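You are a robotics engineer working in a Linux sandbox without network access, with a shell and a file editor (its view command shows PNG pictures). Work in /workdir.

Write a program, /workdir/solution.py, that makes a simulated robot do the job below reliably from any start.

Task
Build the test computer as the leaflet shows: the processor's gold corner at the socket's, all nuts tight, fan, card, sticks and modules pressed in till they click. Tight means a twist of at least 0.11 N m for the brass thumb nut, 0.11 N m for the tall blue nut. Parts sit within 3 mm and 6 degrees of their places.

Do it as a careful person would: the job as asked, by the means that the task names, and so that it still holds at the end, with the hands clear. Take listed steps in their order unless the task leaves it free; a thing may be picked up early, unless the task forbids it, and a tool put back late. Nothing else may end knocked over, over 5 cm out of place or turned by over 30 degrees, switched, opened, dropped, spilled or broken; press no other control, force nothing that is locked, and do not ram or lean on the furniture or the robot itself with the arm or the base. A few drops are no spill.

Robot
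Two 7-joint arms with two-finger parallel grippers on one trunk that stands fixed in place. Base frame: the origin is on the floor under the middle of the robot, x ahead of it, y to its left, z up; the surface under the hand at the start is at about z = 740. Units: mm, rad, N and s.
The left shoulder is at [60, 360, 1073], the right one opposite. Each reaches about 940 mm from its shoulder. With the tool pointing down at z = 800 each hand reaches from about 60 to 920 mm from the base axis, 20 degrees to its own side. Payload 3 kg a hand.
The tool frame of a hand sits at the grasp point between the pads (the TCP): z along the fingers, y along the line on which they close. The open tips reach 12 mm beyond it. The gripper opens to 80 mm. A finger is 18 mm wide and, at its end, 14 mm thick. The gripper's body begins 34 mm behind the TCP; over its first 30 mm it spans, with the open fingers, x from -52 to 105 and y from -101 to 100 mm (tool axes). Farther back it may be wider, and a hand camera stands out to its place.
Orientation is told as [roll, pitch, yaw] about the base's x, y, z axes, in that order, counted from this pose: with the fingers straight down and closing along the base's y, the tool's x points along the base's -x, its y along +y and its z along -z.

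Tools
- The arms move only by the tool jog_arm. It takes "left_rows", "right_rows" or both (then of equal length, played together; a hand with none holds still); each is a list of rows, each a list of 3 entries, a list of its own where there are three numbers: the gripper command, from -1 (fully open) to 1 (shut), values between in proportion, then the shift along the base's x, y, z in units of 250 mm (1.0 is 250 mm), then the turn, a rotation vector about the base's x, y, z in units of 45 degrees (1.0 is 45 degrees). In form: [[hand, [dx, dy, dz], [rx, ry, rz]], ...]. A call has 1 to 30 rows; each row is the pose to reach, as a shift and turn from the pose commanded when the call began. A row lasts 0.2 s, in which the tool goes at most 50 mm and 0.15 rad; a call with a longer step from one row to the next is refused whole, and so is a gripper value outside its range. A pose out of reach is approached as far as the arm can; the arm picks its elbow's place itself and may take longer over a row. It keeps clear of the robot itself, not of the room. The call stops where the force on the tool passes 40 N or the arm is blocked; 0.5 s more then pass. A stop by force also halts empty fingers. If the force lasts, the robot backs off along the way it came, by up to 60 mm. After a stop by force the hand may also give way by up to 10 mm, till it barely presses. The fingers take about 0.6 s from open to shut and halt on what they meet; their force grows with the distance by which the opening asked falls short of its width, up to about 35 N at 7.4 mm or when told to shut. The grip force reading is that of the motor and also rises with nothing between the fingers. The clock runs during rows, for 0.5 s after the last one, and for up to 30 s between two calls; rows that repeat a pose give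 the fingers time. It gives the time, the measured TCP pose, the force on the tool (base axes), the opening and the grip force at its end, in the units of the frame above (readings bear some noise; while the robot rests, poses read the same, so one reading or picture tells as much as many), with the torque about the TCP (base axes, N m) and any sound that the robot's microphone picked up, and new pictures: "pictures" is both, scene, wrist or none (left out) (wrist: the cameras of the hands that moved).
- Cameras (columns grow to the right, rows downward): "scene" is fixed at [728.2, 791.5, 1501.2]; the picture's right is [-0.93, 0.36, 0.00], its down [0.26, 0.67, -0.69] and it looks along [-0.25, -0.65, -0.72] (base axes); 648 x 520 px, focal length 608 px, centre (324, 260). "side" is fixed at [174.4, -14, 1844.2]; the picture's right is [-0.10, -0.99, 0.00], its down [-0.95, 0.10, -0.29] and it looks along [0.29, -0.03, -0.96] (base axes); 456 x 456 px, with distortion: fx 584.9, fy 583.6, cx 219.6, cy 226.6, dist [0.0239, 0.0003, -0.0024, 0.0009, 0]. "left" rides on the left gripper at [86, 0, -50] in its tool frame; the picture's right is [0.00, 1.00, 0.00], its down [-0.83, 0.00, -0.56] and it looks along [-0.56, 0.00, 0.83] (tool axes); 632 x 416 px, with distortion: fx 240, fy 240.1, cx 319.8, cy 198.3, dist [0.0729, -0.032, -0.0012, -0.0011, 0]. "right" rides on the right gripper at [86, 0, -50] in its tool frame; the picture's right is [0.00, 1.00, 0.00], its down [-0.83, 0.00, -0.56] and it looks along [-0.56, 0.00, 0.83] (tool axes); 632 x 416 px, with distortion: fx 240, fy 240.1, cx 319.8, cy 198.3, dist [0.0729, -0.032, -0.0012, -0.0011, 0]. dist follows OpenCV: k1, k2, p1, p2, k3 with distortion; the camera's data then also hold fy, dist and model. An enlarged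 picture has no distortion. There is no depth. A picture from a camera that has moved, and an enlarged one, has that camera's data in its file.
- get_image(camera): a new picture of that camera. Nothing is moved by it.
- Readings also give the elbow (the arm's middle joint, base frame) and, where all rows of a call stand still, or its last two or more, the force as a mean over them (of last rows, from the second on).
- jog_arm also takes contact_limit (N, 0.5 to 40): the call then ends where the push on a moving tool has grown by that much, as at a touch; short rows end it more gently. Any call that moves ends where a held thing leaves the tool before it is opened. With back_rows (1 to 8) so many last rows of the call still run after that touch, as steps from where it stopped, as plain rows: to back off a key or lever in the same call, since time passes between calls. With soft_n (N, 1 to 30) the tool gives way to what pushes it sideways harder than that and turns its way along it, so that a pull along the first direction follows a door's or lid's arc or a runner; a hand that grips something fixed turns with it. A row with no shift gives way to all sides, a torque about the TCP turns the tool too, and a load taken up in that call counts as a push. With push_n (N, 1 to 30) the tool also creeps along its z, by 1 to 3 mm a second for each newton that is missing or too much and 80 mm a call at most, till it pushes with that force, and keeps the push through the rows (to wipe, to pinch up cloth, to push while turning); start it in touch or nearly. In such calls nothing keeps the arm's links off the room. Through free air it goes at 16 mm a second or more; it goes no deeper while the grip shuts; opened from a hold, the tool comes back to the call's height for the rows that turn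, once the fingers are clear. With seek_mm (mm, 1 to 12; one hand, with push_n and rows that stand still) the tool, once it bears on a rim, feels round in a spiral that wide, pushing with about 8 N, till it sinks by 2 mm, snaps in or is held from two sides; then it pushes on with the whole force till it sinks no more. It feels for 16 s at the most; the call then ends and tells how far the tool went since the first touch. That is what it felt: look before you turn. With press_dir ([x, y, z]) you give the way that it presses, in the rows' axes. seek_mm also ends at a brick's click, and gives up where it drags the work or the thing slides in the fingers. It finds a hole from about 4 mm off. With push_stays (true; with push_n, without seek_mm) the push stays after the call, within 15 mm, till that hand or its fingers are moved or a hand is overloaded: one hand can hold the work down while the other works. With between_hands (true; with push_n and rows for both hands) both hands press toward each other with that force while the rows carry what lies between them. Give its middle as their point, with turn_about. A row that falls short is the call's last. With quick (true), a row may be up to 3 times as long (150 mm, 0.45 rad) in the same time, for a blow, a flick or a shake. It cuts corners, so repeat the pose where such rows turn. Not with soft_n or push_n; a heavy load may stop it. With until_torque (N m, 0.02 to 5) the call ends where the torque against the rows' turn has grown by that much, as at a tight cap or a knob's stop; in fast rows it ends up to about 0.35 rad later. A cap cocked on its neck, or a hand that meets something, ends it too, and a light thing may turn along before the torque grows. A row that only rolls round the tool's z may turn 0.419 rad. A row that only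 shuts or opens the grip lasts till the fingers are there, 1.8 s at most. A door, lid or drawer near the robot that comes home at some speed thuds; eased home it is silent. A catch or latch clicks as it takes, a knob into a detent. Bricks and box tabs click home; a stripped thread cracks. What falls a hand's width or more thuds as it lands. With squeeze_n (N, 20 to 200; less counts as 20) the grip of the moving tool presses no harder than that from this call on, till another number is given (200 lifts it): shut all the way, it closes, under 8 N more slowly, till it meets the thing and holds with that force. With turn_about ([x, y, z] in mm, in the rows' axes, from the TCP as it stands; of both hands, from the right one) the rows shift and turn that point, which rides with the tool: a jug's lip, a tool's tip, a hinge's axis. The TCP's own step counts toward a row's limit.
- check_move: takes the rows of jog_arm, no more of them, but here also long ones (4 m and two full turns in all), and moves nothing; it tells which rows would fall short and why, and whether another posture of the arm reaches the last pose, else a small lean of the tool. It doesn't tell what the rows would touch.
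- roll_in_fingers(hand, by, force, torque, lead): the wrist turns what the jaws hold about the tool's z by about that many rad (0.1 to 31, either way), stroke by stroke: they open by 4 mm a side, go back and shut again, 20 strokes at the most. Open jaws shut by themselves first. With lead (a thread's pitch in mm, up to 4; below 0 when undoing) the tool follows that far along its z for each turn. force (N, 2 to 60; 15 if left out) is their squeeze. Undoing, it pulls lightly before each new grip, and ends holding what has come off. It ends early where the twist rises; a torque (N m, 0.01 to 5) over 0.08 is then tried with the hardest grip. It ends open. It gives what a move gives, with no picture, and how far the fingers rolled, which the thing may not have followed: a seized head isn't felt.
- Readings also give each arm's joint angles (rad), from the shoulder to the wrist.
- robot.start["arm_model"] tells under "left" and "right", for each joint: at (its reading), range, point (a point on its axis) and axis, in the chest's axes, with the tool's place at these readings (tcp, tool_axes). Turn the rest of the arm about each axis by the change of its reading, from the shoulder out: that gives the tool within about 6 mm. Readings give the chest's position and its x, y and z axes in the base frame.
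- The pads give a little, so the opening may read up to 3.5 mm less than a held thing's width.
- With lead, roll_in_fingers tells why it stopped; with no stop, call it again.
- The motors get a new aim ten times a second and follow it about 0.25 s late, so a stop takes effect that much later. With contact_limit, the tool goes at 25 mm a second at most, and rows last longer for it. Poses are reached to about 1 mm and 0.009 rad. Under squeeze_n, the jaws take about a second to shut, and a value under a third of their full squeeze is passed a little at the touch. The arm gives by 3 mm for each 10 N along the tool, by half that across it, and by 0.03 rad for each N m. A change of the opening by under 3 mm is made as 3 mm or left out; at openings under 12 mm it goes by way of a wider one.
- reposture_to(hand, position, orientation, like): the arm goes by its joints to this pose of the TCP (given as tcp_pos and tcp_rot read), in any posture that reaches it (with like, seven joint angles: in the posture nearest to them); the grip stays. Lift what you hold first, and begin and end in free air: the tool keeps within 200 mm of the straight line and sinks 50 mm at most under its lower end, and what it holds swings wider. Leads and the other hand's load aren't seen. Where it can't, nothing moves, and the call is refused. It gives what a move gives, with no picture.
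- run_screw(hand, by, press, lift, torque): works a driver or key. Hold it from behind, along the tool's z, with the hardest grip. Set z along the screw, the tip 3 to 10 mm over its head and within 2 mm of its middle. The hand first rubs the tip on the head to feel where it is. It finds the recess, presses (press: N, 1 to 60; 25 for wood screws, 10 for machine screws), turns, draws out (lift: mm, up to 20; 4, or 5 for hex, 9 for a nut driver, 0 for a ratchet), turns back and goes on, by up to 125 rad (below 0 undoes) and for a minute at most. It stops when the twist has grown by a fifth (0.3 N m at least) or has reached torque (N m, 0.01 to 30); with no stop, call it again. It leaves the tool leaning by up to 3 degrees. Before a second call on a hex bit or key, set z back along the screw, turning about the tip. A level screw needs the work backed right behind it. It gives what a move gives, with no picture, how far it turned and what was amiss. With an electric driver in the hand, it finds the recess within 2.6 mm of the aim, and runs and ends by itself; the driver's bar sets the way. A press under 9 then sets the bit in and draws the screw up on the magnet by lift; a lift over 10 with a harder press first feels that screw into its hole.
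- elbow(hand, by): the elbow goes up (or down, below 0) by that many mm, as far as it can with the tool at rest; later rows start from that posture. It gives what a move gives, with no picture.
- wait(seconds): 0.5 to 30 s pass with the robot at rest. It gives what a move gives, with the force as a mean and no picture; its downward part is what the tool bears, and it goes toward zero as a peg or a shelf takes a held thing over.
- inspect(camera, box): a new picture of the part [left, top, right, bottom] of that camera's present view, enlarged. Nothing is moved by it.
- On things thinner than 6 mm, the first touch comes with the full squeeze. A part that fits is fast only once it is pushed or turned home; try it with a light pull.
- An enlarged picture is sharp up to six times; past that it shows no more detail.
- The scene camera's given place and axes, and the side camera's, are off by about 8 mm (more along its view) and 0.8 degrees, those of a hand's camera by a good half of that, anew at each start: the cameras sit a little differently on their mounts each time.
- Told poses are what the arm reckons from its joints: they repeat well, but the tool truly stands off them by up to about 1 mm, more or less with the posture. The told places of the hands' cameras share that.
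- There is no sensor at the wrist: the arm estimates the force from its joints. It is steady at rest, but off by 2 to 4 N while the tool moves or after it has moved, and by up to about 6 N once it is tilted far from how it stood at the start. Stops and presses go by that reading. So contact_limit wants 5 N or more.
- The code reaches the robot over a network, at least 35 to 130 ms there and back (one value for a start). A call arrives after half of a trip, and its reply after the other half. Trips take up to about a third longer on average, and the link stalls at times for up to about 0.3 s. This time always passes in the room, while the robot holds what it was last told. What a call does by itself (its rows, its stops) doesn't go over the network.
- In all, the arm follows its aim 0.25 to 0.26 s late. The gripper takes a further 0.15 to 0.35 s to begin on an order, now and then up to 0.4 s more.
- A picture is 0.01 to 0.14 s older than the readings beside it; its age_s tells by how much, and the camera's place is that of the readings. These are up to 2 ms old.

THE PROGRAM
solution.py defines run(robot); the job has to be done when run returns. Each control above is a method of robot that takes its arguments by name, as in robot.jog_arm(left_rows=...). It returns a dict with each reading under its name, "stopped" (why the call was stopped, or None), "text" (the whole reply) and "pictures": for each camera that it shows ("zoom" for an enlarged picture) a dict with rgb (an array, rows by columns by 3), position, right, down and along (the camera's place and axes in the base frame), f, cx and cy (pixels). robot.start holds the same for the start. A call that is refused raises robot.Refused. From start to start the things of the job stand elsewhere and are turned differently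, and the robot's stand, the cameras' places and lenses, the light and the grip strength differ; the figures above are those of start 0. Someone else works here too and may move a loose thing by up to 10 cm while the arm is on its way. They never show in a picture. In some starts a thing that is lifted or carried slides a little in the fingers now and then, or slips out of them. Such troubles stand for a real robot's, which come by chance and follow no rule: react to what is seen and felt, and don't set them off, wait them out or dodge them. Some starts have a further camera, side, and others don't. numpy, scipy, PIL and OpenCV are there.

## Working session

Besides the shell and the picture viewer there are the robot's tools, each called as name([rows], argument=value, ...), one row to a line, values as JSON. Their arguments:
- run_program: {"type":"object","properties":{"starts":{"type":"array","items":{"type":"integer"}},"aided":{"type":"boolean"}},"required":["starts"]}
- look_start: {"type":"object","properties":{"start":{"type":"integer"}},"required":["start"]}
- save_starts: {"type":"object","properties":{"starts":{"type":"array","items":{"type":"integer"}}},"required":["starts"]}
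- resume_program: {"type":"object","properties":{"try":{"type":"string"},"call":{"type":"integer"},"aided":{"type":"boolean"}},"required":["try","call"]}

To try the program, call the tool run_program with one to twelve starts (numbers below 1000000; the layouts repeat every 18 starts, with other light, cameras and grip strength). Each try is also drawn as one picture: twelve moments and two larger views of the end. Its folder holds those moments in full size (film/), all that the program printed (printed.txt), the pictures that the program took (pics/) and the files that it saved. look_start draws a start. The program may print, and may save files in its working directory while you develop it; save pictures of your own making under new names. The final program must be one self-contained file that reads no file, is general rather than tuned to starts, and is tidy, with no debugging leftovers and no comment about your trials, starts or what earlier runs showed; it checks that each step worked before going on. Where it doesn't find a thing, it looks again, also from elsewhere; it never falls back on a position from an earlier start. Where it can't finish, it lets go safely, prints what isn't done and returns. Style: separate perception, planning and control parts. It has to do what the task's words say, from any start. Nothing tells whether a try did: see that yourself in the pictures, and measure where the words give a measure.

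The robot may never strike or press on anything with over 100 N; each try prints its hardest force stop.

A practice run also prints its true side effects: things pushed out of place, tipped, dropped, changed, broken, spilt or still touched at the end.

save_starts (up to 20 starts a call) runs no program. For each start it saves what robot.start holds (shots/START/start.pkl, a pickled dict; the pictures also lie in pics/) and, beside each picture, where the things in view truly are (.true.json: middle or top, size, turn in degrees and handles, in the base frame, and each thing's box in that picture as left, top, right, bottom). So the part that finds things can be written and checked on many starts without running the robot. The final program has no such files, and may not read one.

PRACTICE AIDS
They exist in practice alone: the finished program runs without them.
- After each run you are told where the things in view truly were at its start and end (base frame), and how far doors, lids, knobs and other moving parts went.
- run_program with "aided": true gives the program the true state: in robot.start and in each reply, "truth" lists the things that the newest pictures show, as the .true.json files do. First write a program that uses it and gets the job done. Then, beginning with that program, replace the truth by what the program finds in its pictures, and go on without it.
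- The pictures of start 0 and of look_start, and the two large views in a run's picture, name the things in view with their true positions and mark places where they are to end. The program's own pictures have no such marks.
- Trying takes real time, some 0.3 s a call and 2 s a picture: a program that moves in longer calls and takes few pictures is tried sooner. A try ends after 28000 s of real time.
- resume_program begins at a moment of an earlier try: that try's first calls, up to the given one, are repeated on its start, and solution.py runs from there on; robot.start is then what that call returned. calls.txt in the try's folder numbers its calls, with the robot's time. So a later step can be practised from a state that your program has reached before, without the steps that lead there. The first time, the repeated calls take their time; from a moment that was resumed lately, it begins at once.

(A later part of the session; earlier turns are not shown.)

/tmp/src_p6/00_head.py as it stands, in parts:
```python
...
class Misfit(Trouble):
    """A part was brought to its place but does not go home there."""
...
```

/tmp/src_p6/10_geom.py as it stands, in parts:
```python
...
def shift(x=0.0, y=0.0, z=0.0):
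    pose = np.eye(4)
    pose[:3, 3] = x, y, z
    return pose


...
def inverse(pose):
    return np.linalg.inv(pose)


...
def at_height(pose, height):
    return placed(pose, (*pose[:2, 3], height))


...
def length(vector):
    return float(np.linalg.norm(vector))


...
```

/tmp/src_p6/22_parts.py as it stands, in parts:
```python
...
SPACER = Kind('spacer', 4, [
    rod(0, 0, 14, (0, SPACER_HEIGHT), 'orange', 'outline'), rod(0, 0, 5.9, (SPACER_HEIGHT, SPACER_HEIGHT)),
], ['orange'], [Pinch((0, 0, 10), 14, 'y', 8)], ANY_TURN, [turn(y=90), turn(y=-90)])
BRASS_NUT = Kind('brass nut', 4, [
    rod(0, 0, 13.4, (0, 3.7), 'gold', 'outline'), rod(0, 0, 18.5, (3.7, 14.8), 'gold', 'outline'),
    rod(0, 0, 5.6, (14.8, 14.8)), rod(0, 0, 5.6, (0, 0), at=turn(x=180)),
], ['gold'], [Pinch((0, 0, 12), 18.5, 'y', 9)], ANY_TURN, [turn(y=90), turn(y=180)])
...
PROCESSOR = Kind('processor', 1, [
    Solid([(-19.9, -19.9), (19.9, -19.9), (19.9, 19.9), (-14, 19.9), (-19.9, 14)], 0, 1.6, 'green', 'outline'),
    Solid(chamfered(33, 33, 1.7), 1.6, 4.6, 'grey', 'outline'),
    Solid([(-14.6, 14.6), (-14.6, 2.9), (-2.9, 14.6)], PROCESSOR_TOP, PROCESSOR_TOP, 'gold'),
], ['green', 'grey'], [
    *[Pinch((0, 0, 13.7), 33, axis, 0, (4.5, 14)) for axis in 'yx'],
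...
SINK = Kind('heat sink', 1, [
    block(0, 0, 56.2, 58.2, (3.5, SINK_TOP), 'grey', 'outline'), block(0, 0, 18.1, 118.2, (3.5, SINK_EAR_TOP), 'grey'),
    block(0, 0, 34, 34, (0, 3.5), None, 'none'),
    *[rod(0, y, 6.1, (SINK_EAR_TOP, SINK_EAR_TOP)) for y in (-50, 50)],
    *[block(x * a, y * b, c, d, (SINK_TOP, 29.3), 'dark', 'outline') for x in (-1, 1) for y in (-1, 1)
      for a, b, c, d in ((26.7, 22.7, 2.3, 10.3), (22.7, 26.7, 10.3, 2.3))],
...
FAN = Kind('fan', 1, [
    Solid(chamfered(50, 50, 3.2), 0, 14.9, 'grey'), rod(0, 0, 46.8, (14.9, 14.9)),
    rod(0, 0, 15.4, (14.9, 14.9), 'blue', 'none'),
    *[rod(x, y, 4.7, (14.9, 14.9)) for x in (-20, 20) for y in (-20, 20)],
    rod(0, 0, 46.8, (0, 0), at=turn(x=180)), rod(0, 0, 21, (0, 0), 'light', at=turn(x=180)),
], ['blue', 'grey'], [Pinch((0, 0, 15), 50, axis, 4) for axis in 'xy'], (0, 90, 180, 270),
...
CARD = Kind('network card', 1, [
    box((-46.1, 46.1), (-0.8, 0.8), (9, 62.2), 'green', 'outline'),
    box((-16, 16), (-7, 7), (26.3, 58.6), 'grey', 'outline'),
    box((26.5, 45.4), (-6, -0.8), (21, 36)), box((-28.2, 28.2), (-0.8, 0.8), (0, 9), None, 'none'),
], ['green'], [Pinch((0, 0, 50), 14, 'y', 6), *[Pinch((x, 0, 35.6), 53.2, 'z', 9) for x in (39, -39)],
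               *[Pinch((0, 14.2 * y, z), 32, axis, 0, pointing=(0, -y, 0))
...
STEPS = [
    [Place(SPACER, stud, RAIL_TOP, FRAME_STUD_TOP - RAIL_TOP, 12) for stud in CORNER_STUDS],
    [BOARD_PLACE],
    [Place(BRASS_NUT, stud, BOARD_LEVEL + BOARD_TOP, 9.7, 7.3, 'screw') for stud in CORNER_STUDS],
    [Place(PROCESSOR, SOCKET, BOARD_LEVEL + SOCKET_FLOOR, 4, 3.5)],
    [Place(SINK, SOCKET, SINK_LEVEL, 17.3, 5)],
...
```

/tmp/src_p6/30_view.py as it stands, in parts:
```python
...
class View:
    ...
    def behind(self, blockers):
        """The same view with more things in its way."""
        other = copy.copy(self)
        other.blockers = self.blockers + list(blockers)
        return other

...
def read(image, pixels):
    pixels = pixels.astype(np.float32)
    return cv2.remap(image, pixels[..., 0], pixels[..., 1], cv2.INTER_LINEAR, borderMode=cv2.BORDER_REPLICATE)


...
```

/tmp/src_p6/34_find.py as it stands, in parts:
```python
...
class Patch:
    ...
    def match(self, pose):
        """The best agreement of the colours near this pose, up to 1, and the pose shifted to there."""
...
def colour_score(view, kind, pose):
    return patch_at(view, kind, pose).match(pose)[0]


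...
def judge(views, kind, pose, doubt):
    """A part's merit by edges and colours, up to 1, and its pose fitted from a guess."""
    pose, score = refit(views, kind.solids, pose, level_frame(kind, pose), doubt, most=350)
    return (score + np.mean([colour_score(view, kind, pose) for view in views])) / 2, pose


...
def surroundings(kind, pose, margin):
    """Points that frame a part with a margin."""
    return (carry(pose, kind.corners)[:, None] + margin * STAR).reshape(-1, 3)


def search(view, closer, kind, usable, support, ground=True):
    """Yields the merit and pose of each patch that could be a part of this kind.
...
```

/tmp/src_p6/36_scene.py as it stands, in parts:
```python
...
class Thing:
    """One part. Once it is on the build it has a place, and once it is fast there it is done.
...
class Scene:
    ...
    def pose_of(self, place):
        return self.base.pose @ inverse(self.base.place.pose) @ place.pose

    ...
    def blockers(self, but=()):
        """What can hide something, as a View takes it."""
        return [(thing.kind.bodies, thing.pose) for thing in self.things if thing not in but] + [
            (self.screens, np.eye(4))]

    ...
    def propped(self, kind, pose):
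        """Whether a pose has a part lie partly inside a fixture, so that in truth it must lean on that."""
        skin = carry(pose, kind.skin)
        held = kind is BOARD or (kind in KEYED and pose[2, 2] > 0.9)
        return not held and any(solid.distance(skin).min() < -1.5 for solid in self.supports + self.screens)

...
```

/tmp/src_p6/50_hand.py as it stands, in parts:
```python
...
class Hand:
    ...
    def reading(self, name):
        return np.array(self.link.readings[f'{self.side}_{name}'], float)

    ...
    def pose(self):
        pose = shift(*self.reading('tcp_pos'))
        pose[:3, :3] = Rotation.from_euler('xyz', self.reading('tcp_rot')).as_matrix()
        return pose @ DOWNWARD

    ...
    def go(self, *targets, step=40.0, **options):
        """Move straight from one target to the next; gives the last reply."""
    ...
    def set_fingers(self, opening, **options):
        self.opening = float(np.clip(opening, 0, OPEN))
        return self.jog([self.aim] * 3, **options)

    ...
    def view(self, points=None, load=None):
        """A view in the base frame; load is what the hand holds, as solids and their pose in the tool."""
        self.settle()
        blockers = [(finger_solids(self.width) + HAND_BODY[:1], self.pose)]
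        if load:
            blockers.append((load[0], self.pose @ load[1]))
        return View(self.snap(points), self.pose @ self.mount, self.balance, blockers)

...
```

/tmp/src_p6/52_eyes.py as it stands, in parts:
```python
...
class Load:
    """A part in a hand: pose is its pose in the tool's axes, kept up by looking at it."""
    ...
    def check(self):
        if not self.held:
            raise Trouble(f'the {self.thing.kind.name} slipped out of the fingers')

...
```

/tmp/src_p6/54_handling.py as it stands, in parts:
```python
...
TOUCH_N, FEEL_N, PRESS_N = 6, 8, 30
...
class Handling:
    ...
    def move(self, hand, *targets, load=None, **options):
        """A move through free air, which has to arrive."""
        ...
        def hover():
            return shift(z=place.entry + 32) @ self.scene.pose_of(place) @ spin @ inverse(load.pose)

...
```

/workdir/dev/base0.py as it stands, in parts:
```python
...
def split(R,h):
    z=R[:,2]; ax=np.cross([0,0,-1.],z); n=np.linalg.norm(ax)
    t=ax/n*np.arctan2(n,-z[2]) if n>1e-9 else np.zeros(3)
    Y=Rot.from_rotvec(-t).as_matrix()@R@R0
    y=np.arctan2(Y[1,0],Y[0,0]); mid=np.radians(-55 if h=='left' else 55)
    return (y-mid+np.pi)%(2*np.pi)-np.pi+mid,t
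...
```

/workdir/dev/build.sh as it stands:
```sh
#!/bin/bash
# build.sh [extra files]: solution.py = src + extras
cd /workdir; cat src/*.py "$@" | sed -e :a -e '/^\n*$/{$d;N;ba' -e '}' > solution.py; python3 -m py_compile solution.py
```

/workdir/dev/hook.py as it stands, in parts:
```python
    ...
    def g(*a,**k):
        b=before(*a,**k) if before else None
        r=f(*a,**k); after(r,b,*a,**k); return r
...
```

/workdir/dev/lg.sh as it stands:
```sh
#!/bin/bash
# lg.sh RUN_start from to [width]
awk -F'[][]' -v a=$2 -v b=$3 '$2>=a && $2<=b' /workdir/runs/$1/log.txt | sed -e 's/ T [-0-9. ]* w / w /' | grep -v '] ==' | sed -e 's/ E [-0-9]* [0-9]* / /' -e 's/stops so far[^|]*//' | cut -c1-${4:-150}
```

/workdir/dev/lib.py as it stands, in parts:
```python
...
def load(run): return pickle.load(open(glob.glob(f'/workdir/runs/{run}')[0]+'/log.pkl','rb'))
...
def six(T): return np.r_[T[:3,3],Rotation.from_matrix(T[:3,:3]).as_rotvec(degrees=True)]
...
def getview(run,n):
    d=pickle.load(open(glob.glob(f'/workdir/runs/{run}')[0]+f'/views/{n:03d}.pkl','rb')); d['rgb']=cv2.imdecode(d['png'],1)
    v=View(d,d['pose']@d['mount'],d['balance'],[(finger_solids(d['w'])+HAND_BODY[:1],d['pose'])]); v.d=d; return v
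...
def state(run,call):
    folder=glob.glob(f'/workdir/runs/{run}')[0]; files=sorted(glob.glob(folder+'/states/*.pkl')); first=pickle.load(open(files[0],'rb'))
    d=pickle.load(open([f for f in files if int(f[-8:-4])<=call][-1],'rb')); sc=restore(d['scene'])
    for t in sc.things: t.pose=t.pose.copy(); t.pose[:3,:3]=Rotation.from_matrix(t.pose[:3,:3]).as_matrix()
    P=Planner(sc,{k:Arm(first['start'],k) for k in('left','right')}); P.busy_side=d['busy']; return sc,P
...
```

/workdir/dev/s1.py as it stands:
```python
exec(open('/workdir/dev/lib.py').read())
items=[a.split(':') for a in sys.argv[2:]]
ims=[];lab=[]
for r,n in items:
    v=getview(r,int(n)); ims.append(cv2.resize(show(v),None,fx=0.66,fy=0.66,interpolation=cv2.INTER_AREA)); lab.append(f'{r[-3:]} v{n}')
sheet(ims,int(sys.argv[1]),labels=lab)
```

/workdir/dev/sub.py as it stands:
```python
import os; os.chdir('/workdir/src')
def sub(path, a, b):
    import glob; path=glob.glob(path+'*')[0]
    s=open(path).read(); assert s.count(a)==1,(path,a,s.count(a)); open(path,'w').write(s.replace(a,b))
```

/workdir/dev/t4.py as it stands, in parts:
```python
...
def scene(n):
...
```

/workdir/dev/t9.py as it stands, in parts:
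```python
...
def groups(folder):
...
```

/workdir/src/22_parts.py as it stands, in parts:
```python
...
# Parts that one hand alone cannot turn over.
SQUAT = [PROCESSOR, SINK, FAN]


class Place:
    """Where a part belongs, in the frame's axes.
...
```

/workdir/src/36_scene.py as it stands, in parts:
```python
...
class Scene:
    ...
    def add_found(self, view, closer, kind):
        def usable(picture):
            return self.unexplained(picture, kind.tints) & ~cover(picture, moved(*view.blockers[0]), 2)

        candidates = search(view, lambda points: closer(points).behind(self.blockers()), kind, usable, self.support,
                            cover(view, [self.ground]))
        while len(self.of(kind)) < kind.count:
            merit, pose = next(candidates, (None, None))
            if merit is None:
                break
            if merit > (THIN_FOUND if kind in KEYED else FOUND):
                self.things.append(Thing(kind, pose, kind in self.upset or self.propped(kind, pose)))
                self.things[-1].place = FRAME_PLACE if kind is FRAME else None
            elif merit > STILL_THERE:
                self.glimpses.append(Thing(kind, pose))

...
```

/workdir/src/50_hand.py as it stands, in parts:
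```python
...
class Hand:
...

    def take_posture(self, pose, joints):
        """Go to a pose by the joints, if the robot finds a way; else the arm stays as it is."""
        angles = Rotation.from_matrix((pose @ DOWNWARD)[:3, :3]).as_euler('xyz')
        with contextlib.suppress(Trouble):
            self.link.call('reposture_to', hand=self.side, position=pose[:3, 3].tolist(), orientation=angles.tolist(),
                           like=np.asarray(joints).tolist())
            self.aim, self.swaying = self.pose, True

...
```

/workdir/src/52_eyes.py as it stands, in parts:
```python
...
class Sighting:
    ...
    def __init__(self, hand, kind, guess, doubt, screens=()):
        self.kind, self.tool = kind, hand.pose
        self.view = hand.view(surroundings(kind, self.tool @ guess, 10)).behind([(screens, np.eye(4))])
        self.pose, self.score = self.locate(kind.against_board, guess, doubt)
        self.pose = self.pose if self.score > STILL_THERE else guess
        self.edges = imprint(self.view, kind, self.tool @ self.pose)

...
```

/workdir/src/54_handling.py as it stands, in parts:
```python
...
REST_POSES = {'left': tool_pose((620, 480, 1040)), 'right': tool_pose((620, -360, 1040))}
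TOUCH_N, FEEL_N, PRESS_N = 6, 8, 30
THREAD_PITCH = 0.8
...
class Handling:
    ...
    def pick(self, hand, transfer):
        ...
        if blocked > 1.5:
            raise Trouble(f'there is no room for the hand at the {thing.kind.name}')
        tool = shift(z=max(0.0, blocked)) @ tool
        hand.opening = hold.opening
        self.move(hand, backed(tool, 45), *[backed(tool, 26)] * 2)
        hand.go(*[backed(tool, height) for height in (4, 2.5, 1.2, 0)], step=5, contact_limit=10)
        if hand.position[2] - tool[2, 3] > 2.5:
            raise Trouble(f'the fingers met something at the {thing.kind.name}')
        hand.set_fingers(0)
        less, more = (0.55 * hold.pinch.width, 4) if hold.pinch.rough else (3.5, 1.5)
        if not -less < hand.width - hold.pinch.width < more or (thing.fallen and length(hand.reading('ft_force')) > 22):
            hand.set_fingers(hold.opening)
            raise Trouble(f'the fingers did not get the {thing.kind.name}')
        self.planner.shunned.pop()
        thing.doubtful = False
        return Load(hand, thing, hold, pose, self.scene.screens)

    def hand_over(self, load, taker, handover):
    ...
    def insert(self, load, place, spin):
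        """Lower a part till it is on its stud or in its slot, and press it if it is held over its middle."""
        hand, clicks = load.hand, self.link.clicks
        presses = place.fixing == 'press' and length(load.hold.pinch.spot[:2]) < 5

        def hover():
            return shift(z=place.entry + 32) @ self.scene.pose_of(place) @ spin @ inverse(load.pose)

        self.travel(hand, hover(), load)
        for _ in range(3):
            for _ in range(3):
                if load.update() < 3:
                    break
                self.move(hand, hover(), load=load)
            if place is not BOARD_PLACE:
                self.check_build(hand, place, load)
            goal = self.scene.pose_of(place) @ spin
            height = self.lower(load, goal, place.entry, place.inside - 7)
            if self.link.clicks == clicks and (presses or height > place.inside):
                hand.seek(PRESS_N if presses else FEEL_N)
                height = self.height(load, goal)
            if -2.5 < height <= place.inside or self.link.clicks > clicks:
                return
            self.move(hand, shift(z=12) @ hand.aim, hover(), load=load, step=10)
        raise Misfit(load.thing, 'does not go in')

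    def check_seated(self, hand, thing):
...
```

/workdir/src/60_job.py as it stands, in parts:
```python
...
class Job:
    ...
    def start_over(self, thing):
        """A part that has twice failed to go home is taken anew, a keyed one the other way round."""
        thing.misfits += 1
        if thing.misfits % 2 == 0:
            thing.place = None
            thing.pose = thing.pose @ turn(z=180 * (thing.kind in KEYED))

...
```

```bash
cd /workdir; cp -r src /tmp/src_p7; python3 - <<'EOF'
import glob,re,collections,numpy as np
D=collections.defaultdict(list)
for f in sorted(glob.glob('runs/038_*/log.txt')+glob.glob('runs/02[89]_*/log.txt')+glob.glob('runs/030_*/log.txt')):
    L=open(f).read().split('\n'); new=False
    for a,b in zip(L,L[1:]):
        if 'TRANSFER' in a: new=True
        m=re.match(r'\[\d+\] sight v(\d+) (.*?) ([\d.-]+) \[',a)
        if m and new:
            new=False
            n=re.search(r'F (\S+) (\S+) (\S+) T',b)
            if n:
                D[m[2]].append(float(n[3]))
                if float(n[3])<-7 or 'row' in b: print(f[5:17],m[2],b[:230])
for k,v in D.items(): print(k,len(v),min(v),np.median(v),max(v))
EOF
dev/lg.sh 038_start227 666 700 230
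```

```text
028_start151 processor [409] r  4r g0  > 529.4 -258.9 784.2 | 0.0 0.2 6.1 | F 0 3 0 T -0.35 -0.05 -0.15 w 0.0 E -310 1332 row 4: the held thing left the tool
028_start161 yellow module [882] r  4r g0  > 567.4 -420.0 770.2 | -0.2 -6.0 -26.9 | F -0 -2 -1 T -0.09 -0.16 -0.22 w 41.1 E -335 1311 row 4: the held thing left the tool
030_start180 processor [277] l  4r g0  > 469.7 184.5 768.8 | 0.1 -0.1 -90.1 | F 0 1 0 T -0.22 0.11 -0.12 w 0.0 E 330 1330 row 4: the held thing left the tool
030_start181 memory stick [701] r  4r g0  > 592.9 -258.1 774.5 | 0.1 0.1 99.8 | F -0 1 1 T -0.05 -0.15 -0.10 w 23.7 E -357 1301 stops so far: 1, the hardest at 40 N | row 4: the held thing left the tool
038_start227 network card [670] r  4r g0  > 624.6 -151.7 802.6 | 0.5 -0.2 0.0 | F 2 -1 -1 T 0.07 -0.01 0.15 w 13.7 E -283 1293 stops so far: 1, the hardest at 40 N | row 4: the force on the tool passed its limit at 40 N (the readings are from after the sto
spacer 165 -3.0 0.0 2.0
mainboard 63 -6.0 -4.0 -1.0
brass nut 133 -5.0 -1.0 2.0
processor 51 -4.0 -1.0 2.0
heat sink 46 -4.0 -2.0 1.0
blue nut 84 -4.0 0.0 4.0
fan 45 -4.0 -1.0 2.0
memory stick 85 -4.0 -1.0 2.0
network card 53 -4.0 -1.0 1.0
red module 54 -5.0 -0.5 2.0
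purple module 45 -4.0 -1.0 1.0
yellow module 55 -4.0 -1.0 2.0
[666] r  8r g22 contact=10 > 625.0 -153.3 795.3 | 0.1 -0.1 0.0 | F 1 -1 -1 w 22.0 
[667] r  3r g0  > 624.9 -151.1 795.8 | 0.6 -0.1 0.0 | F 2 4 -1 w 13.7 
[669] sight v196 network card 0.67 [-1.4 -0. 0.7 -0.7 0.3 -0.1]
[670] r  4r g0  > 624.6 -151.7 802.6 | 0.5 -0.2 0.0 | F 2 -1 -1 w 13.7 | row 4: the force on the tool passed its limit at 40 N (the readings are from after the stop)
[671] r  3r g0  > 624.7 -153.5 836.0 | -0.2 0.1 0.0 | F 2 -1 -0 w 13.7 
[673] sight v197 network card 0.7 [-0.3 0. -1.3 0.1 -5.3 0. ]
[673] slid 5.3
[674] r  3r g0  > 624.7 -153.9 816.8 | 0.2 4.0 -0.1 | F 2 -0 -1 w 13.7 
[675] r  9r g0 contact=6 > 625.4 -153.8 802.2 | 0.2 3.9 -0.1 | F 1 -0 0 w 13.7 | row 8: TOUCH
[675] height network card 7.6 xy [0.5 0. ]
[676] r  2r g0 push_n=8 seek_mm=3 > 625.5 -150.6 794.0 | 0.8 3.8 0.0 | F 2 -1 1 w 13.7 the right went: [-0.2, 2.9, -8.2] | | row 2: SANK/HELD
[676] height network card -0.6 xy [0.7 3.7]
[677] r  3r g22  > 625.5 -150.6 794.0 | 0.8 3.8 0.0 | F 2 -1 0 w 21.6 
[678] r  6r g22  > 625.4 -151.0 859.0 | 0.8 3.8 0.0 | F 2 -0 -0 w 21.6 
[680] again v198 network card True 0.47 d [-0.3 -3.3 0. ] [-0. 0. 0.]
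[680] TROUBLE the right hand did not arrive: stopped in row 4 (right hand): the force on the tool passed its limit at 40 N (the readings are from after the stop); the commanded pose is now the measured one
[681] r  5r g22 contact=15 > 625.4 -151.1 903.8 | 0.8 3.8 0.0 | F 1 -1 -1 w 21.6 
[681] TRANSFER network card right 2.9 (625,-154,795 y-180 p0) -> (577,104,840 y-181 p0) PLACE [ 0. 0. 50.]
[682] r  26r g38  > 625.8 -153.6 859.5 | -1.0 0.3 -180.0 | F 1 -0 -0 w 37.6 
[684] again v199 network card True 0.64 d [0.7 0.5 0. ] [-0. 0. 0.3]
[685] r  3r g22  > 626.0 -154.4 821.1 | -0.9 0.1 -179.5 | F 0 -1 -1 w 21.6 
[686] r  8r g22 contact=10 > 626.7 -153.3 795.3 | -0.9 0.1 -179.5 | F 1 -1 -0 w 21.6 
[687] r  3r g0  > 626.6 -151.3 795.6 | -1.2 0.2 180.0 | F 1 3 -0 w 13.7 
[689] sight v200 network card 0.81 [-1. -0.1 1. 0.3 -0.1 -0. ]
[690] r  4r g0  > 626.6 -153.8 810.9 | -0.9 0.1 179.9 | F 1 0 -2 w 13.7 
[691] r  13r g0  > 577.2 103.3 876.8 | 0.1 0.2 179.2 | F 1 -1 -1 w 13.7 
[693] sight v201 network card 0.82 [-0.1 0. -0.6 -0.1 -1.1 0.1]
[695] build v203 True 0.78 [576.42 29.47 783.08 -0.02 -0.02 -0.77] d [ 0.83 -0.23]
[696] r  3r g0  > 578.1 103.9 851.3 | 0.1 0.2 179.1 | F 1 -2 -1 w 13.7 
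[697] r  6r g0 contact=6 > 577.9 103.4 842.0 | 0.1 0.2 179.1 | F 2 -2 -1 w 13.7 | row 6: TOUCH
[697] height network card 4.9 xy [-0.2 -0.2]
[698] r  2r g0 push_n=30 seek_mm=3 > 576.0 101.5 837.7 | -2.4 3.0 178.9 | F 0 -1 1 w 13.7 the right went: [-2.2, -2.1, -4.3] | heard: snap | | row 2: SANK/HELD
[698] height network card 0.7 xy [0.4 0.1]
[699] r  3r g22  > 576.0 101.5 837.7 | -2.4 3.0 178.9 | F 0 -1 0 w 21.6 
[700] r  7r g22  > 575.8 101.1 902.3 | -2.4 3.0 178.9 | F 1 -0 0 w 21.6 
```

```bash
cd /workdir; python3 - <<'EOF'
import glob,re,collections,numpy as np
np.set_printoptions(precision=1,suppress=True,linewidth=200)
D=collections.defaultdict(list)
def P(l):
    m=re.search(r'> (\S+) (\S+) (\S+) \| (\S+) (\S+) (\S+) \| F (\S+) (\S+) (\S+)',l); return np.array(m.groups(),float)
for f in sorted(glob.glob('runs/038_*/log.txt')+glob.glob('runs/02[89]_*/log.txt')):
    L=open(f).read().split('\n'); new=False
    for i,a in enumerate(L):
        if 'TRANSFER' in a: new=True
        m=re.match(r'\[\d+\] sight v(\d+) (.*?) ([\d.-]+) \[',a)
        if m and new:
            new=False
            try: p,q=P(L[i-2]),P(L[i-1])
            except: continue
            D[m[2]].append(np.linalg.norm((q-p)[:3]))
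            if m[2].startswith('net'): print(f[5:17],(q-p)[:3],(q-p)[6:],p[5], [l for l in L[i-6:i] if 'again' in l][-1][:70] if any('again' in l for l in L[i-6:i]) else '')
for k,v in D.items(): print(k,len(v),np.percentile(v,[50,90,100]))
EOF
```

```text
028_start144 [-0.4  3.1  0.4] [ 0.  5. -1.] 0.1 [638] again v188 network card True 0.51 d [-1. -0.2 0. ] [ 0. 0. -0.4]
028_start145 [-0.3  2.2 -0.1] [1. 5. 1.] 0.2 [721] again v191 network card True 0.47 d [-0.4 -0.2 0. ] [ 0. 0. -0.1
028_start146 [-0.1  2.8  0.2] [0. 4. 0.] 0.3 [647] again v183 network card True 0.4 d [-2.6 -0.3 0. ] [ 0. 0. -0.1]
028_start147 [0.  3.1 0.1] [ 0.  4. -0.] 0.0 [710] again v190 network card True 0.43 d [-0.6 -0.4 0. ] [ 0. 0. -0.1
028_start148 [0.2 2.7 0.4] [-1.  5.  0.] 0.1 [607] again v178 network card True 0.53 d [-1.3 0.1 0. ] [ 0. 0. -0.1]
028_start149 [-0.1  1.4  0.3] [1. 3. 1.] 0.1 [639] again v184 network card True 0.5 d [-1.3 -0. 0. ] [ 0. 0. -0.1]
028_start150 [0.  2.  0.3] [-1.  3.  0.] 0.0 [638] again v183 network card True 0.54 d [-1.5 0.4 0. ] [ 0. 0. -0.3]
028_start152 [-0.3  2.5  0.4] [-1.  5. -1.] 0.1 [670] again v194 network card True 0.47 d [-1.1 -0.1 0. ] [ 0. 0. -0.]
028_start154 [-0.2  2.2  0.2] [ 2.  3. -1.] -0.1 [768] again v211 network card True 0.49 d [-0.5 -0.2 0. ] [ 0. 0. -0.1
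028_start159 [ 0.2  1.3 -0.4] [-1.  2.  0.] 0.1 [699] again v184 network card True 0.54 d [-1.1 -0. 0. ] [ 0. 0. -0.]
028_start161 [-0.4  2.8  0.2] [-1.  4.  0.] -0.3 [740] again v201 network card True 0.47 d [-0.8 0.2 0. ] [ 0. 0. -0.3]
029_start165 [0.  2.7 0.1] [ 1.  5. -1.] -0.1 [672] again v200 network card True 0.57 d [-1.9 0.5 0. ] [ 0. 0. -0.1]
029_start170 [-0.5  2.9  0.5] [1. 4. 0.] -0.2 [671] again v188 network card True 0.51 d [-1.3 -0.8 0. ] [ 0. 0. -0.1
029_start171 [-0.1  2.   0. ] [0. 3. 0.] -0.2 [734] again v205 network card True 0.55 d [-0.9 -1.2 0. ] [ 0. 0. -1.8
029_start173 [0.  2.5 0.4] [ 1.  4. -0.] -0.6 [615] again v186 network card True 0.58 d [-1.6 0.1 0. ] [ 0. 0. -0.5]
029_start174 [-0.4  1.8  0.1] [ 0.  3. -1.] -0.1 [835] again v241 network card True 0.62 d [-1.1 0.5 0. ] [ 0. 0. -0.1]
029_start175 [-0.1  2.   0.1] [1. 5. 0.] 0.3 [641] again v184 network card True 0.6 d [-2.1 -0.2 0. ] [ 0. 0. -0.]
029_start176 [-0.3  3.   0.4] [0. 4. 0.] -0.2 [611] again v185 network card True 0.53 d [-1.7 -0. 0. ] [ 0. 0. -0.4]
029_start178 [-0.4  2.1  0.1] [ 0.  3. -1.] 0.1 [652] again v187 network card True 0.53 d [-1.5 -0. 0. ] [ 0. 0. -0.1]
038_start227 [-0.1  2.2  0.5] [1. 5. 0.] 0.0 [664] again v195 network card True 0.55 d [-1.8 -0.1 0. ] [ 0. 0. -0.]
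038_start227 [-0.1  2.   0.3] [0. 4. 0.] -179.5 [684] again v199 network card True 0.64 d [0.7 0.5 0. ] [-0. 0. 0.3]
038_start228 [-0.2  2.4  0. ] [-2.  3.  1.] 0.0 [763] again v232 network card True 0.63 d [-1.6 0.2 0. ] [ 0. 0. -0.]
038_start229 [0.1 2.2 0.1] [1. 5. 0.] 0.0 [650] again v195 network card True 0.55 d [-1.8 -0.9 0. ] [ 0. 0. -0.5
038_start230 [-0.4  3.1  0.3] [-1.  3. -2.] 0.0 [655] again v183 network card True 0.47 d [-1.2 -0.2 0. ] [0. 0. 0.1]
038_start231 [-0.4  3.1  0.4] [-0.  3.  2.] 0.1 [634] again v195 network card True 0.56 d [-1. -0. 0.] [0. 0. 0.1]
038_start232 [-0.3  2.5  0. ] [ 0.  5. -1.] -0.6 [684] again v194 network card True 0.53 d [-0.8 0.1 0. ] [ 0. 0. -0.3]
038_start233 [-0.5  0.8 -0.2] [ 0.  1. -1.] 0.3 [757] again v225 network card True 0.46 d [-1.8 -0. 0. ] [0. 0. 0.1]
038_start234 [-0.2  2.6  0. ] [1. 4. 0.] -0.2 [828] again v232 network card True 0.53 d [-0.9 0.1 0. ] [ 0. 0. -0.4]
038_start234 [0. 0. 0.] [0. 0. 0.] -25.1 [877] again v248 network card True 0.63 d [-0.2 -0.8 0. ] [ 0. -0. -0.
038_start234 [-0.1 -0.1  0. ] [ 0. -0. -0.] 120.5 [895] again v252 network card True 0.55 d [ 0.6 -0.2 0. ] [ 0. -0. 0.]
038_start235 [0.2 1.6 0.1] [ 0.  3. -1.] 0.2 [692] again v205 network card True 0.56 d [-1.5 0.2 0. ] [ 0. 0. -0.1]
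038_start236 [-0.4  2.5  0.1] [ 0.  3. -1.] 0.0 [805] again v242 network card True 0.5 d [-1. -0.3 0. ] [ 0. 0. -0.1]
038_start237 [-0.1  2.6  0.2] [ 1.  4. -1.] 0.1 [779] again v232 network card True 0.58 d [-1.6 0. 0. ] [ 0. 0. -0.]
038_start238 [-0.4  3.3  0.2] [0. 4. 0.] -0.2 [647] again v188 network card True 0.52 d [-0.9 0. 0. ] [ 0. 0. -0.5]
038_start238 [ 0.   0.  -0.1] [ 0.  0. -1.] 88.4 
038_start238 [-0.1  0.  -0.1] [-1.  0.  0.] 29.8 
spacer 139 [0.1 0.2 1.3]
mainboard 54 [0.1 0.2 0.3]
brass nut 133 [0.1 0.3 1.2]
processor 36 [0.2 0.4 0.5]
heat sink 33 [0.1 0.4 0.5]
blue nut 84 [0.1 0.2 1.2]
fan 32 [0.1 0.4 0.9]
memory stick 65 [0.1 0.3 0.5]
network card 36 [2.3 3.1 3.3]
red module 34 [0.1 0.5 2.1]
purple module 30 [0.1 0.5 1. ]
yellow module 39 [0.1 0.5 1.1]
```

```bash
cd /workdir; cat > /tmp/e1.py <<'EOF'
exec(open('/workdir/dev/sub.py').read())
sub('52','''        self.kind, self.tool = kind, hand.pose
        self.view = hand.view(surroundings(kind, self.tool @ guess, 10)).behind([(screens, np.eye(4))])
''','''        self.view = hand.view(surroundings(kind, hand.pose @ guess, 10)).behind([(screens, np.eye(4))])
        self.kind, self.tool = kind, hand.pose
''')
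sub('54','''        hand.set_fingers(0)
        less, more =''','''        unstrained = hand.position
        hand.set_fingers(0)
        less, more =''')
sub('54','''        thing.doubtful = False
        return Load(hand, thing, hold, pose, self.scene.screens)
''','''        thing.doubtful = False
        return Load(hand, thing, hold, hand.give_in(unstrained) @ pose, self.scene.screens)
''')
sub('50','''    def take_posture(self''','''    def give_in(self, unstrained):
        """Follow a sideways pull that has drawn the tool off this position; gives the shift."""
        drawn = shift(*(self.position - unstrained)[:2])
        if length(drawn[:2, 3]) > 1:
            self.go(drawn @ self.aim)
        return drawn

    def take_posture(self''')
sub('54','''            if -2.5 < height <= place.inside or self.link.clicks > clicks:
                return
            self.move(hand, shift(z=12) @ hand.aim, hover(), load=load, step=10)
        raise Misfit(load.thing, 'does not go in')
''','''            inside = -2.5 < height <= place.inside and length((hand.pose @ load.pose - goal)[:2, 3]) < 7
            if inside or self.link.clicks > clicks or not self.comes_free(load):
                return
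            self.move(hand, at_height(hand.aim, hover()[2, 3] - 20), hover(), load=load, step=10)
        raise Misfit(load.thing, 'does not go in')

    def comes_free(self, load):
        """Lift a part off the build; if it takes the build along, it goes back down."""
        hand, start = load.hand, load.hand.aim
        hand.go(shift(z=10) @ start, step=4)
        load.check()
        free = hand.reading('ft_force')[2] > -CAUGHT_N
        if not free:
            hand.go(start, step=3)
        return free
''')
sub('54','TOUCH_N, FEEL_N, PRESS_N = 6, 8, 30','TOUCH_N, FEEL_N, CAUGHT_N, PRESS_N = 6, 8, 10, 30')
sub('22','''SQUAT = [PROCESSOR, SINK, FAN]
''','''SQUAT = [PROCESSOR, SINK, FAN]
# Parts whose outline is much the same whether they stand or lie.
STUBBY = [SPACER, BRASS_NUT]
''')
sub('36','''                self.things.append(Thing(kind, pose, kind in self.upset or self.propped(kind, pose)))
''','''                doubtful = kind in self.upset or self.propped(kind, pose) or (kind in STUBBY and pose[2, 2] < 0.9)
                self.things.append(Thing(kind, pose, doubtful))
''')
sub('60','''        """A part that has twice failed to go home is taken anew, a keyed one the other way round."""
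        thing.misfits += 1
        if thing.misfits % 2 == 0:
''','''        """A part that fails to go home is examined; the second time it is taken anew, a keyed one turned round."""
        thing.misfits += 1
        thing.doubtful = thing.misfits % 2 == 1
        if not thing.doubtful:
''')
EOF
python3 /tmp/e1.py; dev/build.sh dev/hook.py; dev/lg.sh 038_start238 645 800 170 | grep -vE "^\[[0-9]+\] [lr] "; python3 dev/s1.py 3 038_start238:220 038_start238:221 038_start238:222
```

```text
[647] again v188 network card True 0.52 d [-0.9 0. 0. ] [ 0. 0. -0.5]
[652] sight v189 network card 0.65 [-0.9 0. 1. -0.2 0.1 0. ]
[655] TROUBLE the network card slipped out of the fingers
[659] id v191 network card 0.58 [ 731. -155.2 752. ] yaw -30 tilt 90
[669] askew v195 network card 0.72 [ 731.1 -155.8 746.1 77.1 -2.3 -0.2]
[669] resolve network card True ASKEW [ 730.1 -186.1 753.1] tilt 77 true []
[669] TRANSFER network card right 34.1 (729,-197,770 y89 p7) -> (528,-188,761 y-240 p-6) ASIDE [ 0. 14.2 46. ]
[675] sight v196 network card 0.59 [-0.6 0.2 -0.3 0.1 -2.1 0.1]
[679] sight v197 network card 0.72 [ 0.5 -0.2 -0.4 -0.2 0.3 -0.1]
[681] height network card -0.6 xy [-0.4 0.1]
[681] height network card -0.6 xy [-0.4 0.1]
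[685] again v198 network card True 0.48 d [-0.3 0.7 0. ] [ 0. -0. 0.1]
[685] TRANSFER network card right 10.1 (486,-198,754 y30 p-12) -> (675,105,839 y-180 p-16) PLACE HANDOVER [-40.6 7.3 35.6]
[691] sight v199 network card 0.57 [-0. -0.2 0.1 -0.2 -0. 0.3]
[696] sight v200 network card 0.59 [-0.4 0.1 0.1 0.2 -0. 0.3]
[705] sight v201 network card 0.53 [ 3.2 0.3 -2. 0.3 4.1 -0.2]
[711] sight v202 network card 0.57 [-10.1 -0.2 4.7 -0.5 -4. 0.1]
[711] slid 7.4
[714] sight v203 network card 0.74 [ 7. 0. -2.9 0.2 -0.1 0.1]
[716] build v205 True 0.71 [675. 31.75 782.56 0.04 0.09 -0.14] d [0.99 0.3 ]
[718] height network card 6.3 xy [ 0.2 -0.2]
[719] height network card 5.0 xy [-5.1 -0.3]
[724] seated v206 network card 0.45 [-1.1 -0.6 0.9 2. 0.3 0.7]
[728] build v208 True 0.75 [674.29 32.65 782.57 0.04 0.09 -0.14] d [-0.71 0.9 ]
[738] seated v209 network card 0.25 [-0.6 -0.3 1.1 -1.9 -2.5 0.4]
[740] build v211 True 0.77 [674.32 32.46 782.56 0.04 0.09 -0.1 ] d [ 0.02 -0.19]
[741] seated v212 network card 0.23 [-1. 0.6 0.9 2.2 0.6 -0.6]
[741] TROUBLE the network card is not in its place
[749] id v216 network card 0.39 [668.9 101.6 784.4] yaw -2 tilt 0
[764] askew v222 network card 0.31 [ 687.7 104.3 815.4 -132.2 -2.7 119. ]
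[764] resolve network card False flat [671.6 102.8 815.5] tilt 0 true []
[775] id v226 network card 0.31 [675. 28. 791.4] yaw -11 tilt 90
[791] askew v231 network card 0.16 [685.9 94.6 809.6 -30.7 -88.8 34.3]
[791] resolve network card False ASKEW [654.9 92.9 808.4] tilt 92 true []
[791] TROUBLE no network card is to be seen
[798] id v234 network card 0.23 [653.2 174.6 747. ] yaw -39 tilt 90
[799] id v235 network card 0.25 [650.8 181.9 747. ] yaw -44 tilt 90
```

View /workdir/v/a.png

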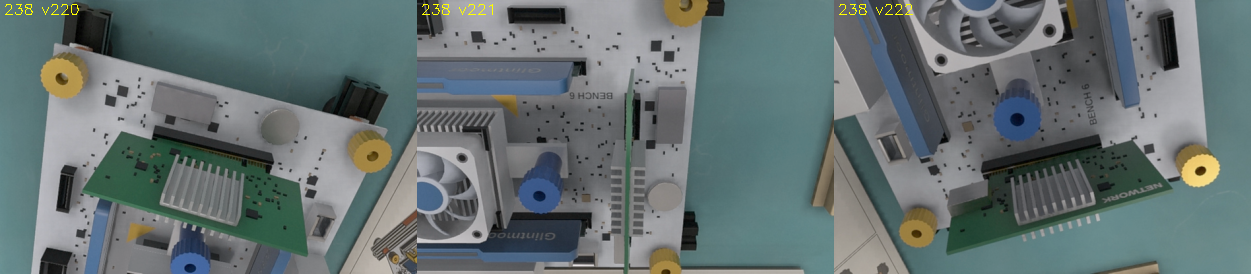

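```bash
cd /workdir; grep -E "askew v" runs/038_start238/log.txt | cut -c1-100; cat > dev/t23.py <<'EOF'
exec(open('/workdir/dev/lib.py').read())
run='038_start238'
for l in open('runs/'+run+'/log.txt'):
    m=re.match(r'\[(\d+)\] askew v(\d+) network',l)
    if not m or int(m[1])<700: continue
    call,n=int(m[1]),int(m[2])
    sc,_=state(run,call); sc.things=[t for t in sc.things if t.kind is not CARD]
    V=[getview(run,i).behind(sc.blockers()) for i in(n-2,n-1,n)]
    place=STEPS[8][0]; seat=sc.pose_of(place)
    f=judge(V,CARD,shift(z=place.entry/2)@seat,(5,5,5,8,8,8)); g=judge(V,CARD,f[1],(1.5,)*6)
    print(call,round(f[0],2),six(inverse(seat)@f[1]).round(1),round(g[0],2),six(inverse(seat)@g[1]).round(1),[round(colour_score(v,CARD,g[1]),2) for v in V],flush=True)
EOF
python3 dev/t23.py
```

```text
[202] askew v79 brass nut 0.73 [ 512. 40.6 739.7 0.8 0.2 -117.4]
[669] askew v195 network card 0.72 [ 731.1 -155.8 746.1 77.1 -2.3 -0.2]
[764] askew v222 network card 0.31 [ 687.7 104.3 815.4 -132.2 -2.7 119. ]
[791] askew v231 network card 0.16 [685.9 94.6 809.6 -30.7 -88.8 34.3]
[818] askew v241 network card 0.03 [ 626.4 218.9 790.4 -120. -122.3 -13.5]
[847] askew v250 network card 0.17 [ 668.2 73. 799.3 -92.2 -25.9 -100.5]
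[857] askew v253 network card 0.28 [723.8 98.3 806. -4.7 -73.2 2.2]
[883] askew v263 network card 0.14 [681.9 133.9 781.5 10.7 94.3 19. ]
[913] askew v272 network card 0.2 [ 683.8 95.4 816.8 -12.2 -100. 12.7]
[939] askew v281 network card 0.04 [ 626.2 202.7 772.4 -83.8 -110.5 -56.6]
[968] askew v290 network card 0.12 [ 669.4 96.5 841.8 -51.8 -164.7 15.6]
[978] askew v293 network card 0.26 [ 726.4 101.3 845.8 -3.8 -118. 4.3]
[1004] askew v303 network card 0.17 [ 685.8 140.8 759.7 -101.8 19.1 -142.3]
[1032] askew v312 network card 0.19 [637. 75.2 805.4 -64.9 62.4 8.5]
[1058] askew v321 network card 0.05 [ 619.5 217.8 798.1 -167.4 0.5 -23.3]
[1087] askew v330 network card 0.14 [650.9 69.8 787.1 21.3 85.2 155.1]
[1097] askew v333 network card 0.33 [ 731.6 99. 819.2 140. -5.5 -108. ]
[1123] askew v343 network card 0.19 [ 692.2 145.3 756.9 -91.8 25.3 -148.6]
[1153] askew v352 network card 0.17 [632.9 82.2 804.4 69.9 34.5 146.4]
764 0.55 [-0.3 -0.6  2.1  3.1 -6.1 -0.1] 0.55 [-0.3 -0.6  2.1  3.1 -6.1 -0.1] [0.65, 0.36, 0.51]
791 0.46 [ 0.  -0.4  2.3  3.1 -6.3 -0.2] 0.46 [ 0.  -0.4  2.3  3.1 -6.3 -0.2] [0.63, 0.25, 0.33]
818 0.15 [-1.5 -0.2  2.8 -8.9 -5.3 -1.7] 0.17 [-2.6 -0.   2.  -8.9 -5.4 -1.7] [-0.0, 0.03, 0.03]
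847 0.48 [-0.3 -0.3  2.1  3.2 -6.1 -0.2] 0.48 [-0.3 -0.3  2.1  3.2 -6.1 -0.2] [0.63, 0.27, 0.32]
857 0.54 [-0.3 -0.6  1.8  2.9 -6.1 -0.1] 0.54 [-0.3 -0.6  1.7  2.8 -6.2 -0.1] [0.64, 0.37, 0.5]
883 0.44 [-0.1 -0.6  2.6  3.1 -6.2 -0.1] 0.44 [-0.1 -0.6  2.6  3.1 -6.2 -0.1] [0.05, 0.47, 0.37]
913 0.47 [-0.1 -0.1  1.9  3.4 -6.2 -0.2] 0.47 [-0.1 -0.1  1.9  3.4 -6.2 -0.2] [0.63, 0.26, 0.37]
939 0.16 [ 0.6 -0.7  2.  -9.2 -5.6 -1.9] 0.17 [ 0.2 -0.9  1.8 -9.6 -6.1 -2.1] [-0.0, 0.01, 0.04]
968 0.46 [-0.5 -0.4  2.   3.  -6.1 -0.1] 0.46 [-0.5 -0.3  2.   3.1 -6.1 -0.1] [0.62, 0.27, 0.31]
978 0.54 [-0.3 -0.5  2.2  3.1 -6.2 -0.1] 0.54 [-0.3 -0.5  2.2  3.1 -6.2 -0.1] [0.65, 0.36, 0.51]
1004 0.44 [-0.3 -0.7  2.5  3.1 -6.3 -0.1] 0.44 [-0.3 -0.7  2.5  3.1 -6.3 -0.1] [0.06, 0.5, 0.34]
1032 0.47 [-0.2 -0.2  1.9  3.1 -6.1 -0.2] 0.47 [-0.2 -0.2  1.9  3.1 -6.1 -0.2] [0.64, 0.25, 0.37]
1058 0.17 [  0.3  -1.5   1.3 -10.9  -6.7  -2.3] 0.16 [ -0.9  -1.3   1.4 -10.6  -6.1  -2.1] [-0.0, 0.03, 0.05]
1087 0.46 [-0.5 -0.9  2.1  2.6 -6.  -0.2] 0.46 [-0.5 -0.6  2.1  2.9 -6.  -0.2] [0.62, 0.27, 0.33]
1097 0.55 [-0.1 -0.6  2.1  3.1 -6.2 -0.1] 0.55 [-0.1 -0.6  2.1  3.1 -6.2 -0.1] [0.65, 0.36, 0.5]
1123 0.44 [-0.2 -0.5  2.5  3.1 -6.  -0.1] 0.44 [-0.2 -0.5  2.5  3.1 -6.  -0.1] [0.05, 0.48, 0.37]
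1153 0.46 [-0.2 -0.1  2.   3.2 -6.3 -0.1] 0.46 [-0.2 -0.1  2.   3.2 -6.3 -0.1] [0.63, 0.25, 0.36]
```

```bash
cd /workdir; dev/lg.sh 038_start238 716 741 230; grep -n "def crowning" -A22 src/44_plan.py; grep -n "def transfers" -A75 src/44_plan.py
```

```text
[716] build v205 True 0.71 [675. 31.75 782.56 0.04 0.09 -0.14] d [0.99 0.3 ]
[717] l  3r g0  > 678.6 105.9 849.2 | -0.1 -12.0 180.0 | F 1 -3 1 w 13.7 
[718] l  6r g0 contact=6 > 679.2 105.5 841.3 | -0.1 -12.0 180.0 | F -0 -1 0 w 13.7 row 5: TOUCH
[718] height network card 6.3 xy [ 0.2 -0.2]
[719] l  2r g0 push_n=30 seek_mm=3 > 672.9 104.0 840.0 | -1.7 -10.7 -179.0 | F 2 -3 9 w 13.7 the left went: [-5.9, -1.8, -1.4]
[719] height network card 5.0 xy [-5.1 -0.3]
[720] l  3r g22  > 672.8 104.0 839.9 | -1.7 -10.7 -179.0 | F 1 -2 3 w 21.4 
[721] l  7r g22  > 671.7 104.2 900.1 | -1.7 -11.2 -178.5 | F 2 -2 -0 w 21.4 
[722] l  1r g22  > 672.4 104.6 905.1 | -1.7 -10.7 -179.0 | F 2 -2 -0 w 21.4 
[724] seated v206 network card 0.45 [-1.1 -0.6 0.9 2. 0.3 0.7]
[725] l  13r g0  > 675.6 106.0 905.5 | -0.4 -0.1 -90.0 | F 2 -2 2 w 0.0 
[728] build v208 True 0.75 [674.29 32.65 782.57 0.04 0.09 -0.14] d [-0.71 0.9 ]
[729] l  3r g0  > 674.7 106.4 874.9 | -0.1 0.0 -90.3 | F 1 -1 2 w 0.0 
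[730] l  6r g0 contact=6 > 674.7 106.3 867.0 | 0.0 0.0 -90.3 | F 2 -0 6 w 0.0 row 5: TOUCH
[731] l  8r g0 push_n=30 > 675.2 106.2 864.8 | 1.2 -0.5 -90.4 | F -4 1 31 w 0.0 
[732] l  4r g0  > 674.6 106.6 870.5 | -0.1 0.0 -90.3 | F 2 -1 2 w 0.0 
[733] l  5r g0 contact=6 > 674.7 105.9 866.2 | 0.0 0.0 -89.8 | F 3 -1 2 w 0.0 row 4: TOUCH
[734] l  8r g0 push_n=30 > 676.6 106.2 863.0 | 1.3 -0.5 -89.8 | F 4 1 29 w 0.0 
[735] l  4r g0  > 674.7 106.9 869.8 | -0.1 0.0 -89.8 | F 2 -2 1 w 0.0 
[736] l  7r g40  > 674.6 106.5 935.1 | -0.1 0.0 -89.8 | F 2 1 1 w 40.2 
[738] seated v209 network card 0.25 [-0.6 -0.3 1.1 -1.9 -2.5 0.4]
[740] build v211 True 0.77 [674.32 32.46 782.56 0.04 0.09 -0.1 ] d [ 0.02 -0.19]
[741] seated v212 network card 0.23 [-1. 0.6 0.9 2.2 0.6 -0.6]
[741] TROUBLE the network card is not in its place
402:    def crowning(self, thing):
403-        """How shut fingers can bear on a part in its place."""
404-        spot, yaw = thing.kind.crown
405-        seat = self.scene.pose_of(thing.place)
406-        tools = [seat @ tool_pose(spot, yaw + half, pitch) @ shift(z=-FINGER_TIP)
407-                 for half in (0, 180) for pitch in range(-20, 21, 5)]
408-        return self.best_tool([(lean_cost(tool), tool) for tool in tools], finger_skin(0.0))
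409-
410-    def vantage(self, target, distance, yaw=0.0, pitch=22.0):
411-        """From where a hand's camera looks at a point, as nearly as may be with this yaw and pitch."""
412-        options = []
413-        for swing, tip, farther in itertools.product(range(-180, 180, 30), (-30, -20, -10, 0, 10), (0, 60)):
414-            camera = tool_pose((0, 0, 0), yaw + swing, pitch + tip) @ CAMERA_MOUNT
415-            tool = tool_pose(target - (distance + farther) * camera[:3, 2] - camera[:3, 3], yaw + swing, pitch + tip)
416-            options.append((abs(swing) / 12 + abs(tip) / 4 + farther / 8, tool))
417-        return self.best_tool(options, finger_skin(OPEN))
418-
419-    def route(self, side, start, end, points):
420-        """The stops of a move: up as far as the points on the tool need it, across and down.
421-
422-        It may bend away from the leaflet and the walls.
423-        """
424-        routes, (x, y) = [], self.scene.tray[:2, 3]
506:    def transfers(self, places):
507-        """Yields what could be done next for these places, the most direct first; not each is a transfer."""
508-        place = max(places, key=self.remoteness)
509-        if place is BOARD_PLACE:
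510-            yield self.forestalling()
511-        for on_build in (True, False):
512-            things = [thing for thing in self.scene.loose(place.kind) if self.scene.on_build(thing) == on_build]
513-            yield self.delivery(place, things)
514-            for thing in sorted(things, key=lambda thing: not thing.fallen):
515-                yield from self.freeings(thing)
516-
517-    def freeings(self, thing):
518-        """Yields what could be done about a part that cannot go to its place from where it lies."""
519-        setting = self.setting(thing)
520-        if thing.fallen:
521-            dragging = setting.dragging(thing)
522-            yield cheapest([setting.salvage(thing), dragging._replace(cost=dragging.cost + 40)], None)
523-        yield self.clearing(thing)
524-        if not thing.fallen and thing.kind not in KEYED + [BOARD]:
525-            yield setting.salvage(thing)
526-
527-    def remoteness(self, place):
528-        return min(length(self.goal(place)[:3, 3] - arm.points[0]) for arm in self.arms.values())
529-
530-    def delivery(self, place, things):
531-        """The transfer of one of some parts to a place, or else one that leads up to it."""
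532-        goal, best = self.goal(place), NO_TRANSFER
533-        settings = {thing: self.setting(thing) for thing in things}
534-        for thing, setting in settings.items():
535-            best = cheapest([best, setting.conveyance(thing, thing.pose, goal, place, best.cost)], best)
536-        for thing, setting in settings.items() if best.cost > 36 else ():
537-            relay = setting.detour(
538-                thing, goal, lambda spot: (length(spot - thing.middle) + length(spot - goal[:3, 3])) / 200)
539-            best = cheapest([best, relay._replace(cost=relay.cost + 14)], best)
540-        return best
541-
542-    def forestalling(self):
543-        """A transfer that moves a part which the growing build would put out of reach."""
544-        for number, places in enumerate(STEPS):
545-            filled = [place for earlier in STEPS[:number] for place in earlier if not self.scene.at(place)]
546-            for thing in self.scene.loose(places[0].kind) if BOARD_PLACE in filled else ():
547-                later = self.setting(thing, *self.scene.of(BOARD), filled=filled)
548-                if not later.sides_for(thing.kind, thing.pose, limit=EASY):
549-                    now = self.setting(thing)
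550-                    transfer = now.detour(thing, self.goal(places[0]), lambda spot: length(spot - thing.middle) / 200,
551-                                          self.setting(thing, filled=filled))
552-                    if transfer.thing and transfer.pick.cost < EASY / 2:
553-                        return transfer
554-        return NO_TRANSFER
555-
556-    def clearing(self, thing):
557-        """A transfer that takes a neighbour out of the way to a part."""
558-        others = [other for other in self.scene.loose() if other is not thing
559-                  and length(other.middle - thing.middle) < 125 + other.kind.radius]
560-        others.sort(key=lambda other: (not self.setting(thing, other).sides_for(thing.kind, thing.pose),
561-                                       length(other.middle - thing.middle) - other.kind.radius))
562-        transfers = (self.removal(other, thing.middle) for other in others
563-                     if other.kind not in KEYED or abs(other.pose[2, 2]) < 0.9)
564-        return next((transfer for transfer in transfers if transfer.thing), NO_TRANSFER)
565-
566-    def uncovering(self, board):
567-        """A transfer that shifts the mainboard off as many as may be of the spots not yet seen."""
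568-        setting = self.setting(board)
569-        for pose in sorted(setting.board_rest_poses(board), key=lambda pose: len(self.scene.covered(pose, 12))):
570-            transfer = setting.transfer(board, board.pose, pose, limit=EASY / 2)
571-            if transfer.thing and len(self.scene.covered(pose)) < len(self.scene.covered(board.pose)):
572-                return transfer
573-        return self.removal(board, self.scene.covered(board.pose).mean(0))
574-
575-    def removal(self, thing, avoided):
576-        """A transfer that takes a part well away from a point."""
577-        clear = 150 + thing.kind.radius
578-        return self.setting(thing).detour(
579-            thing, None, lambda spot: max(0.0, clear - length(spot - avoided)) / 12 + length(spot - thing.middle) / 200)
580-
581-
```

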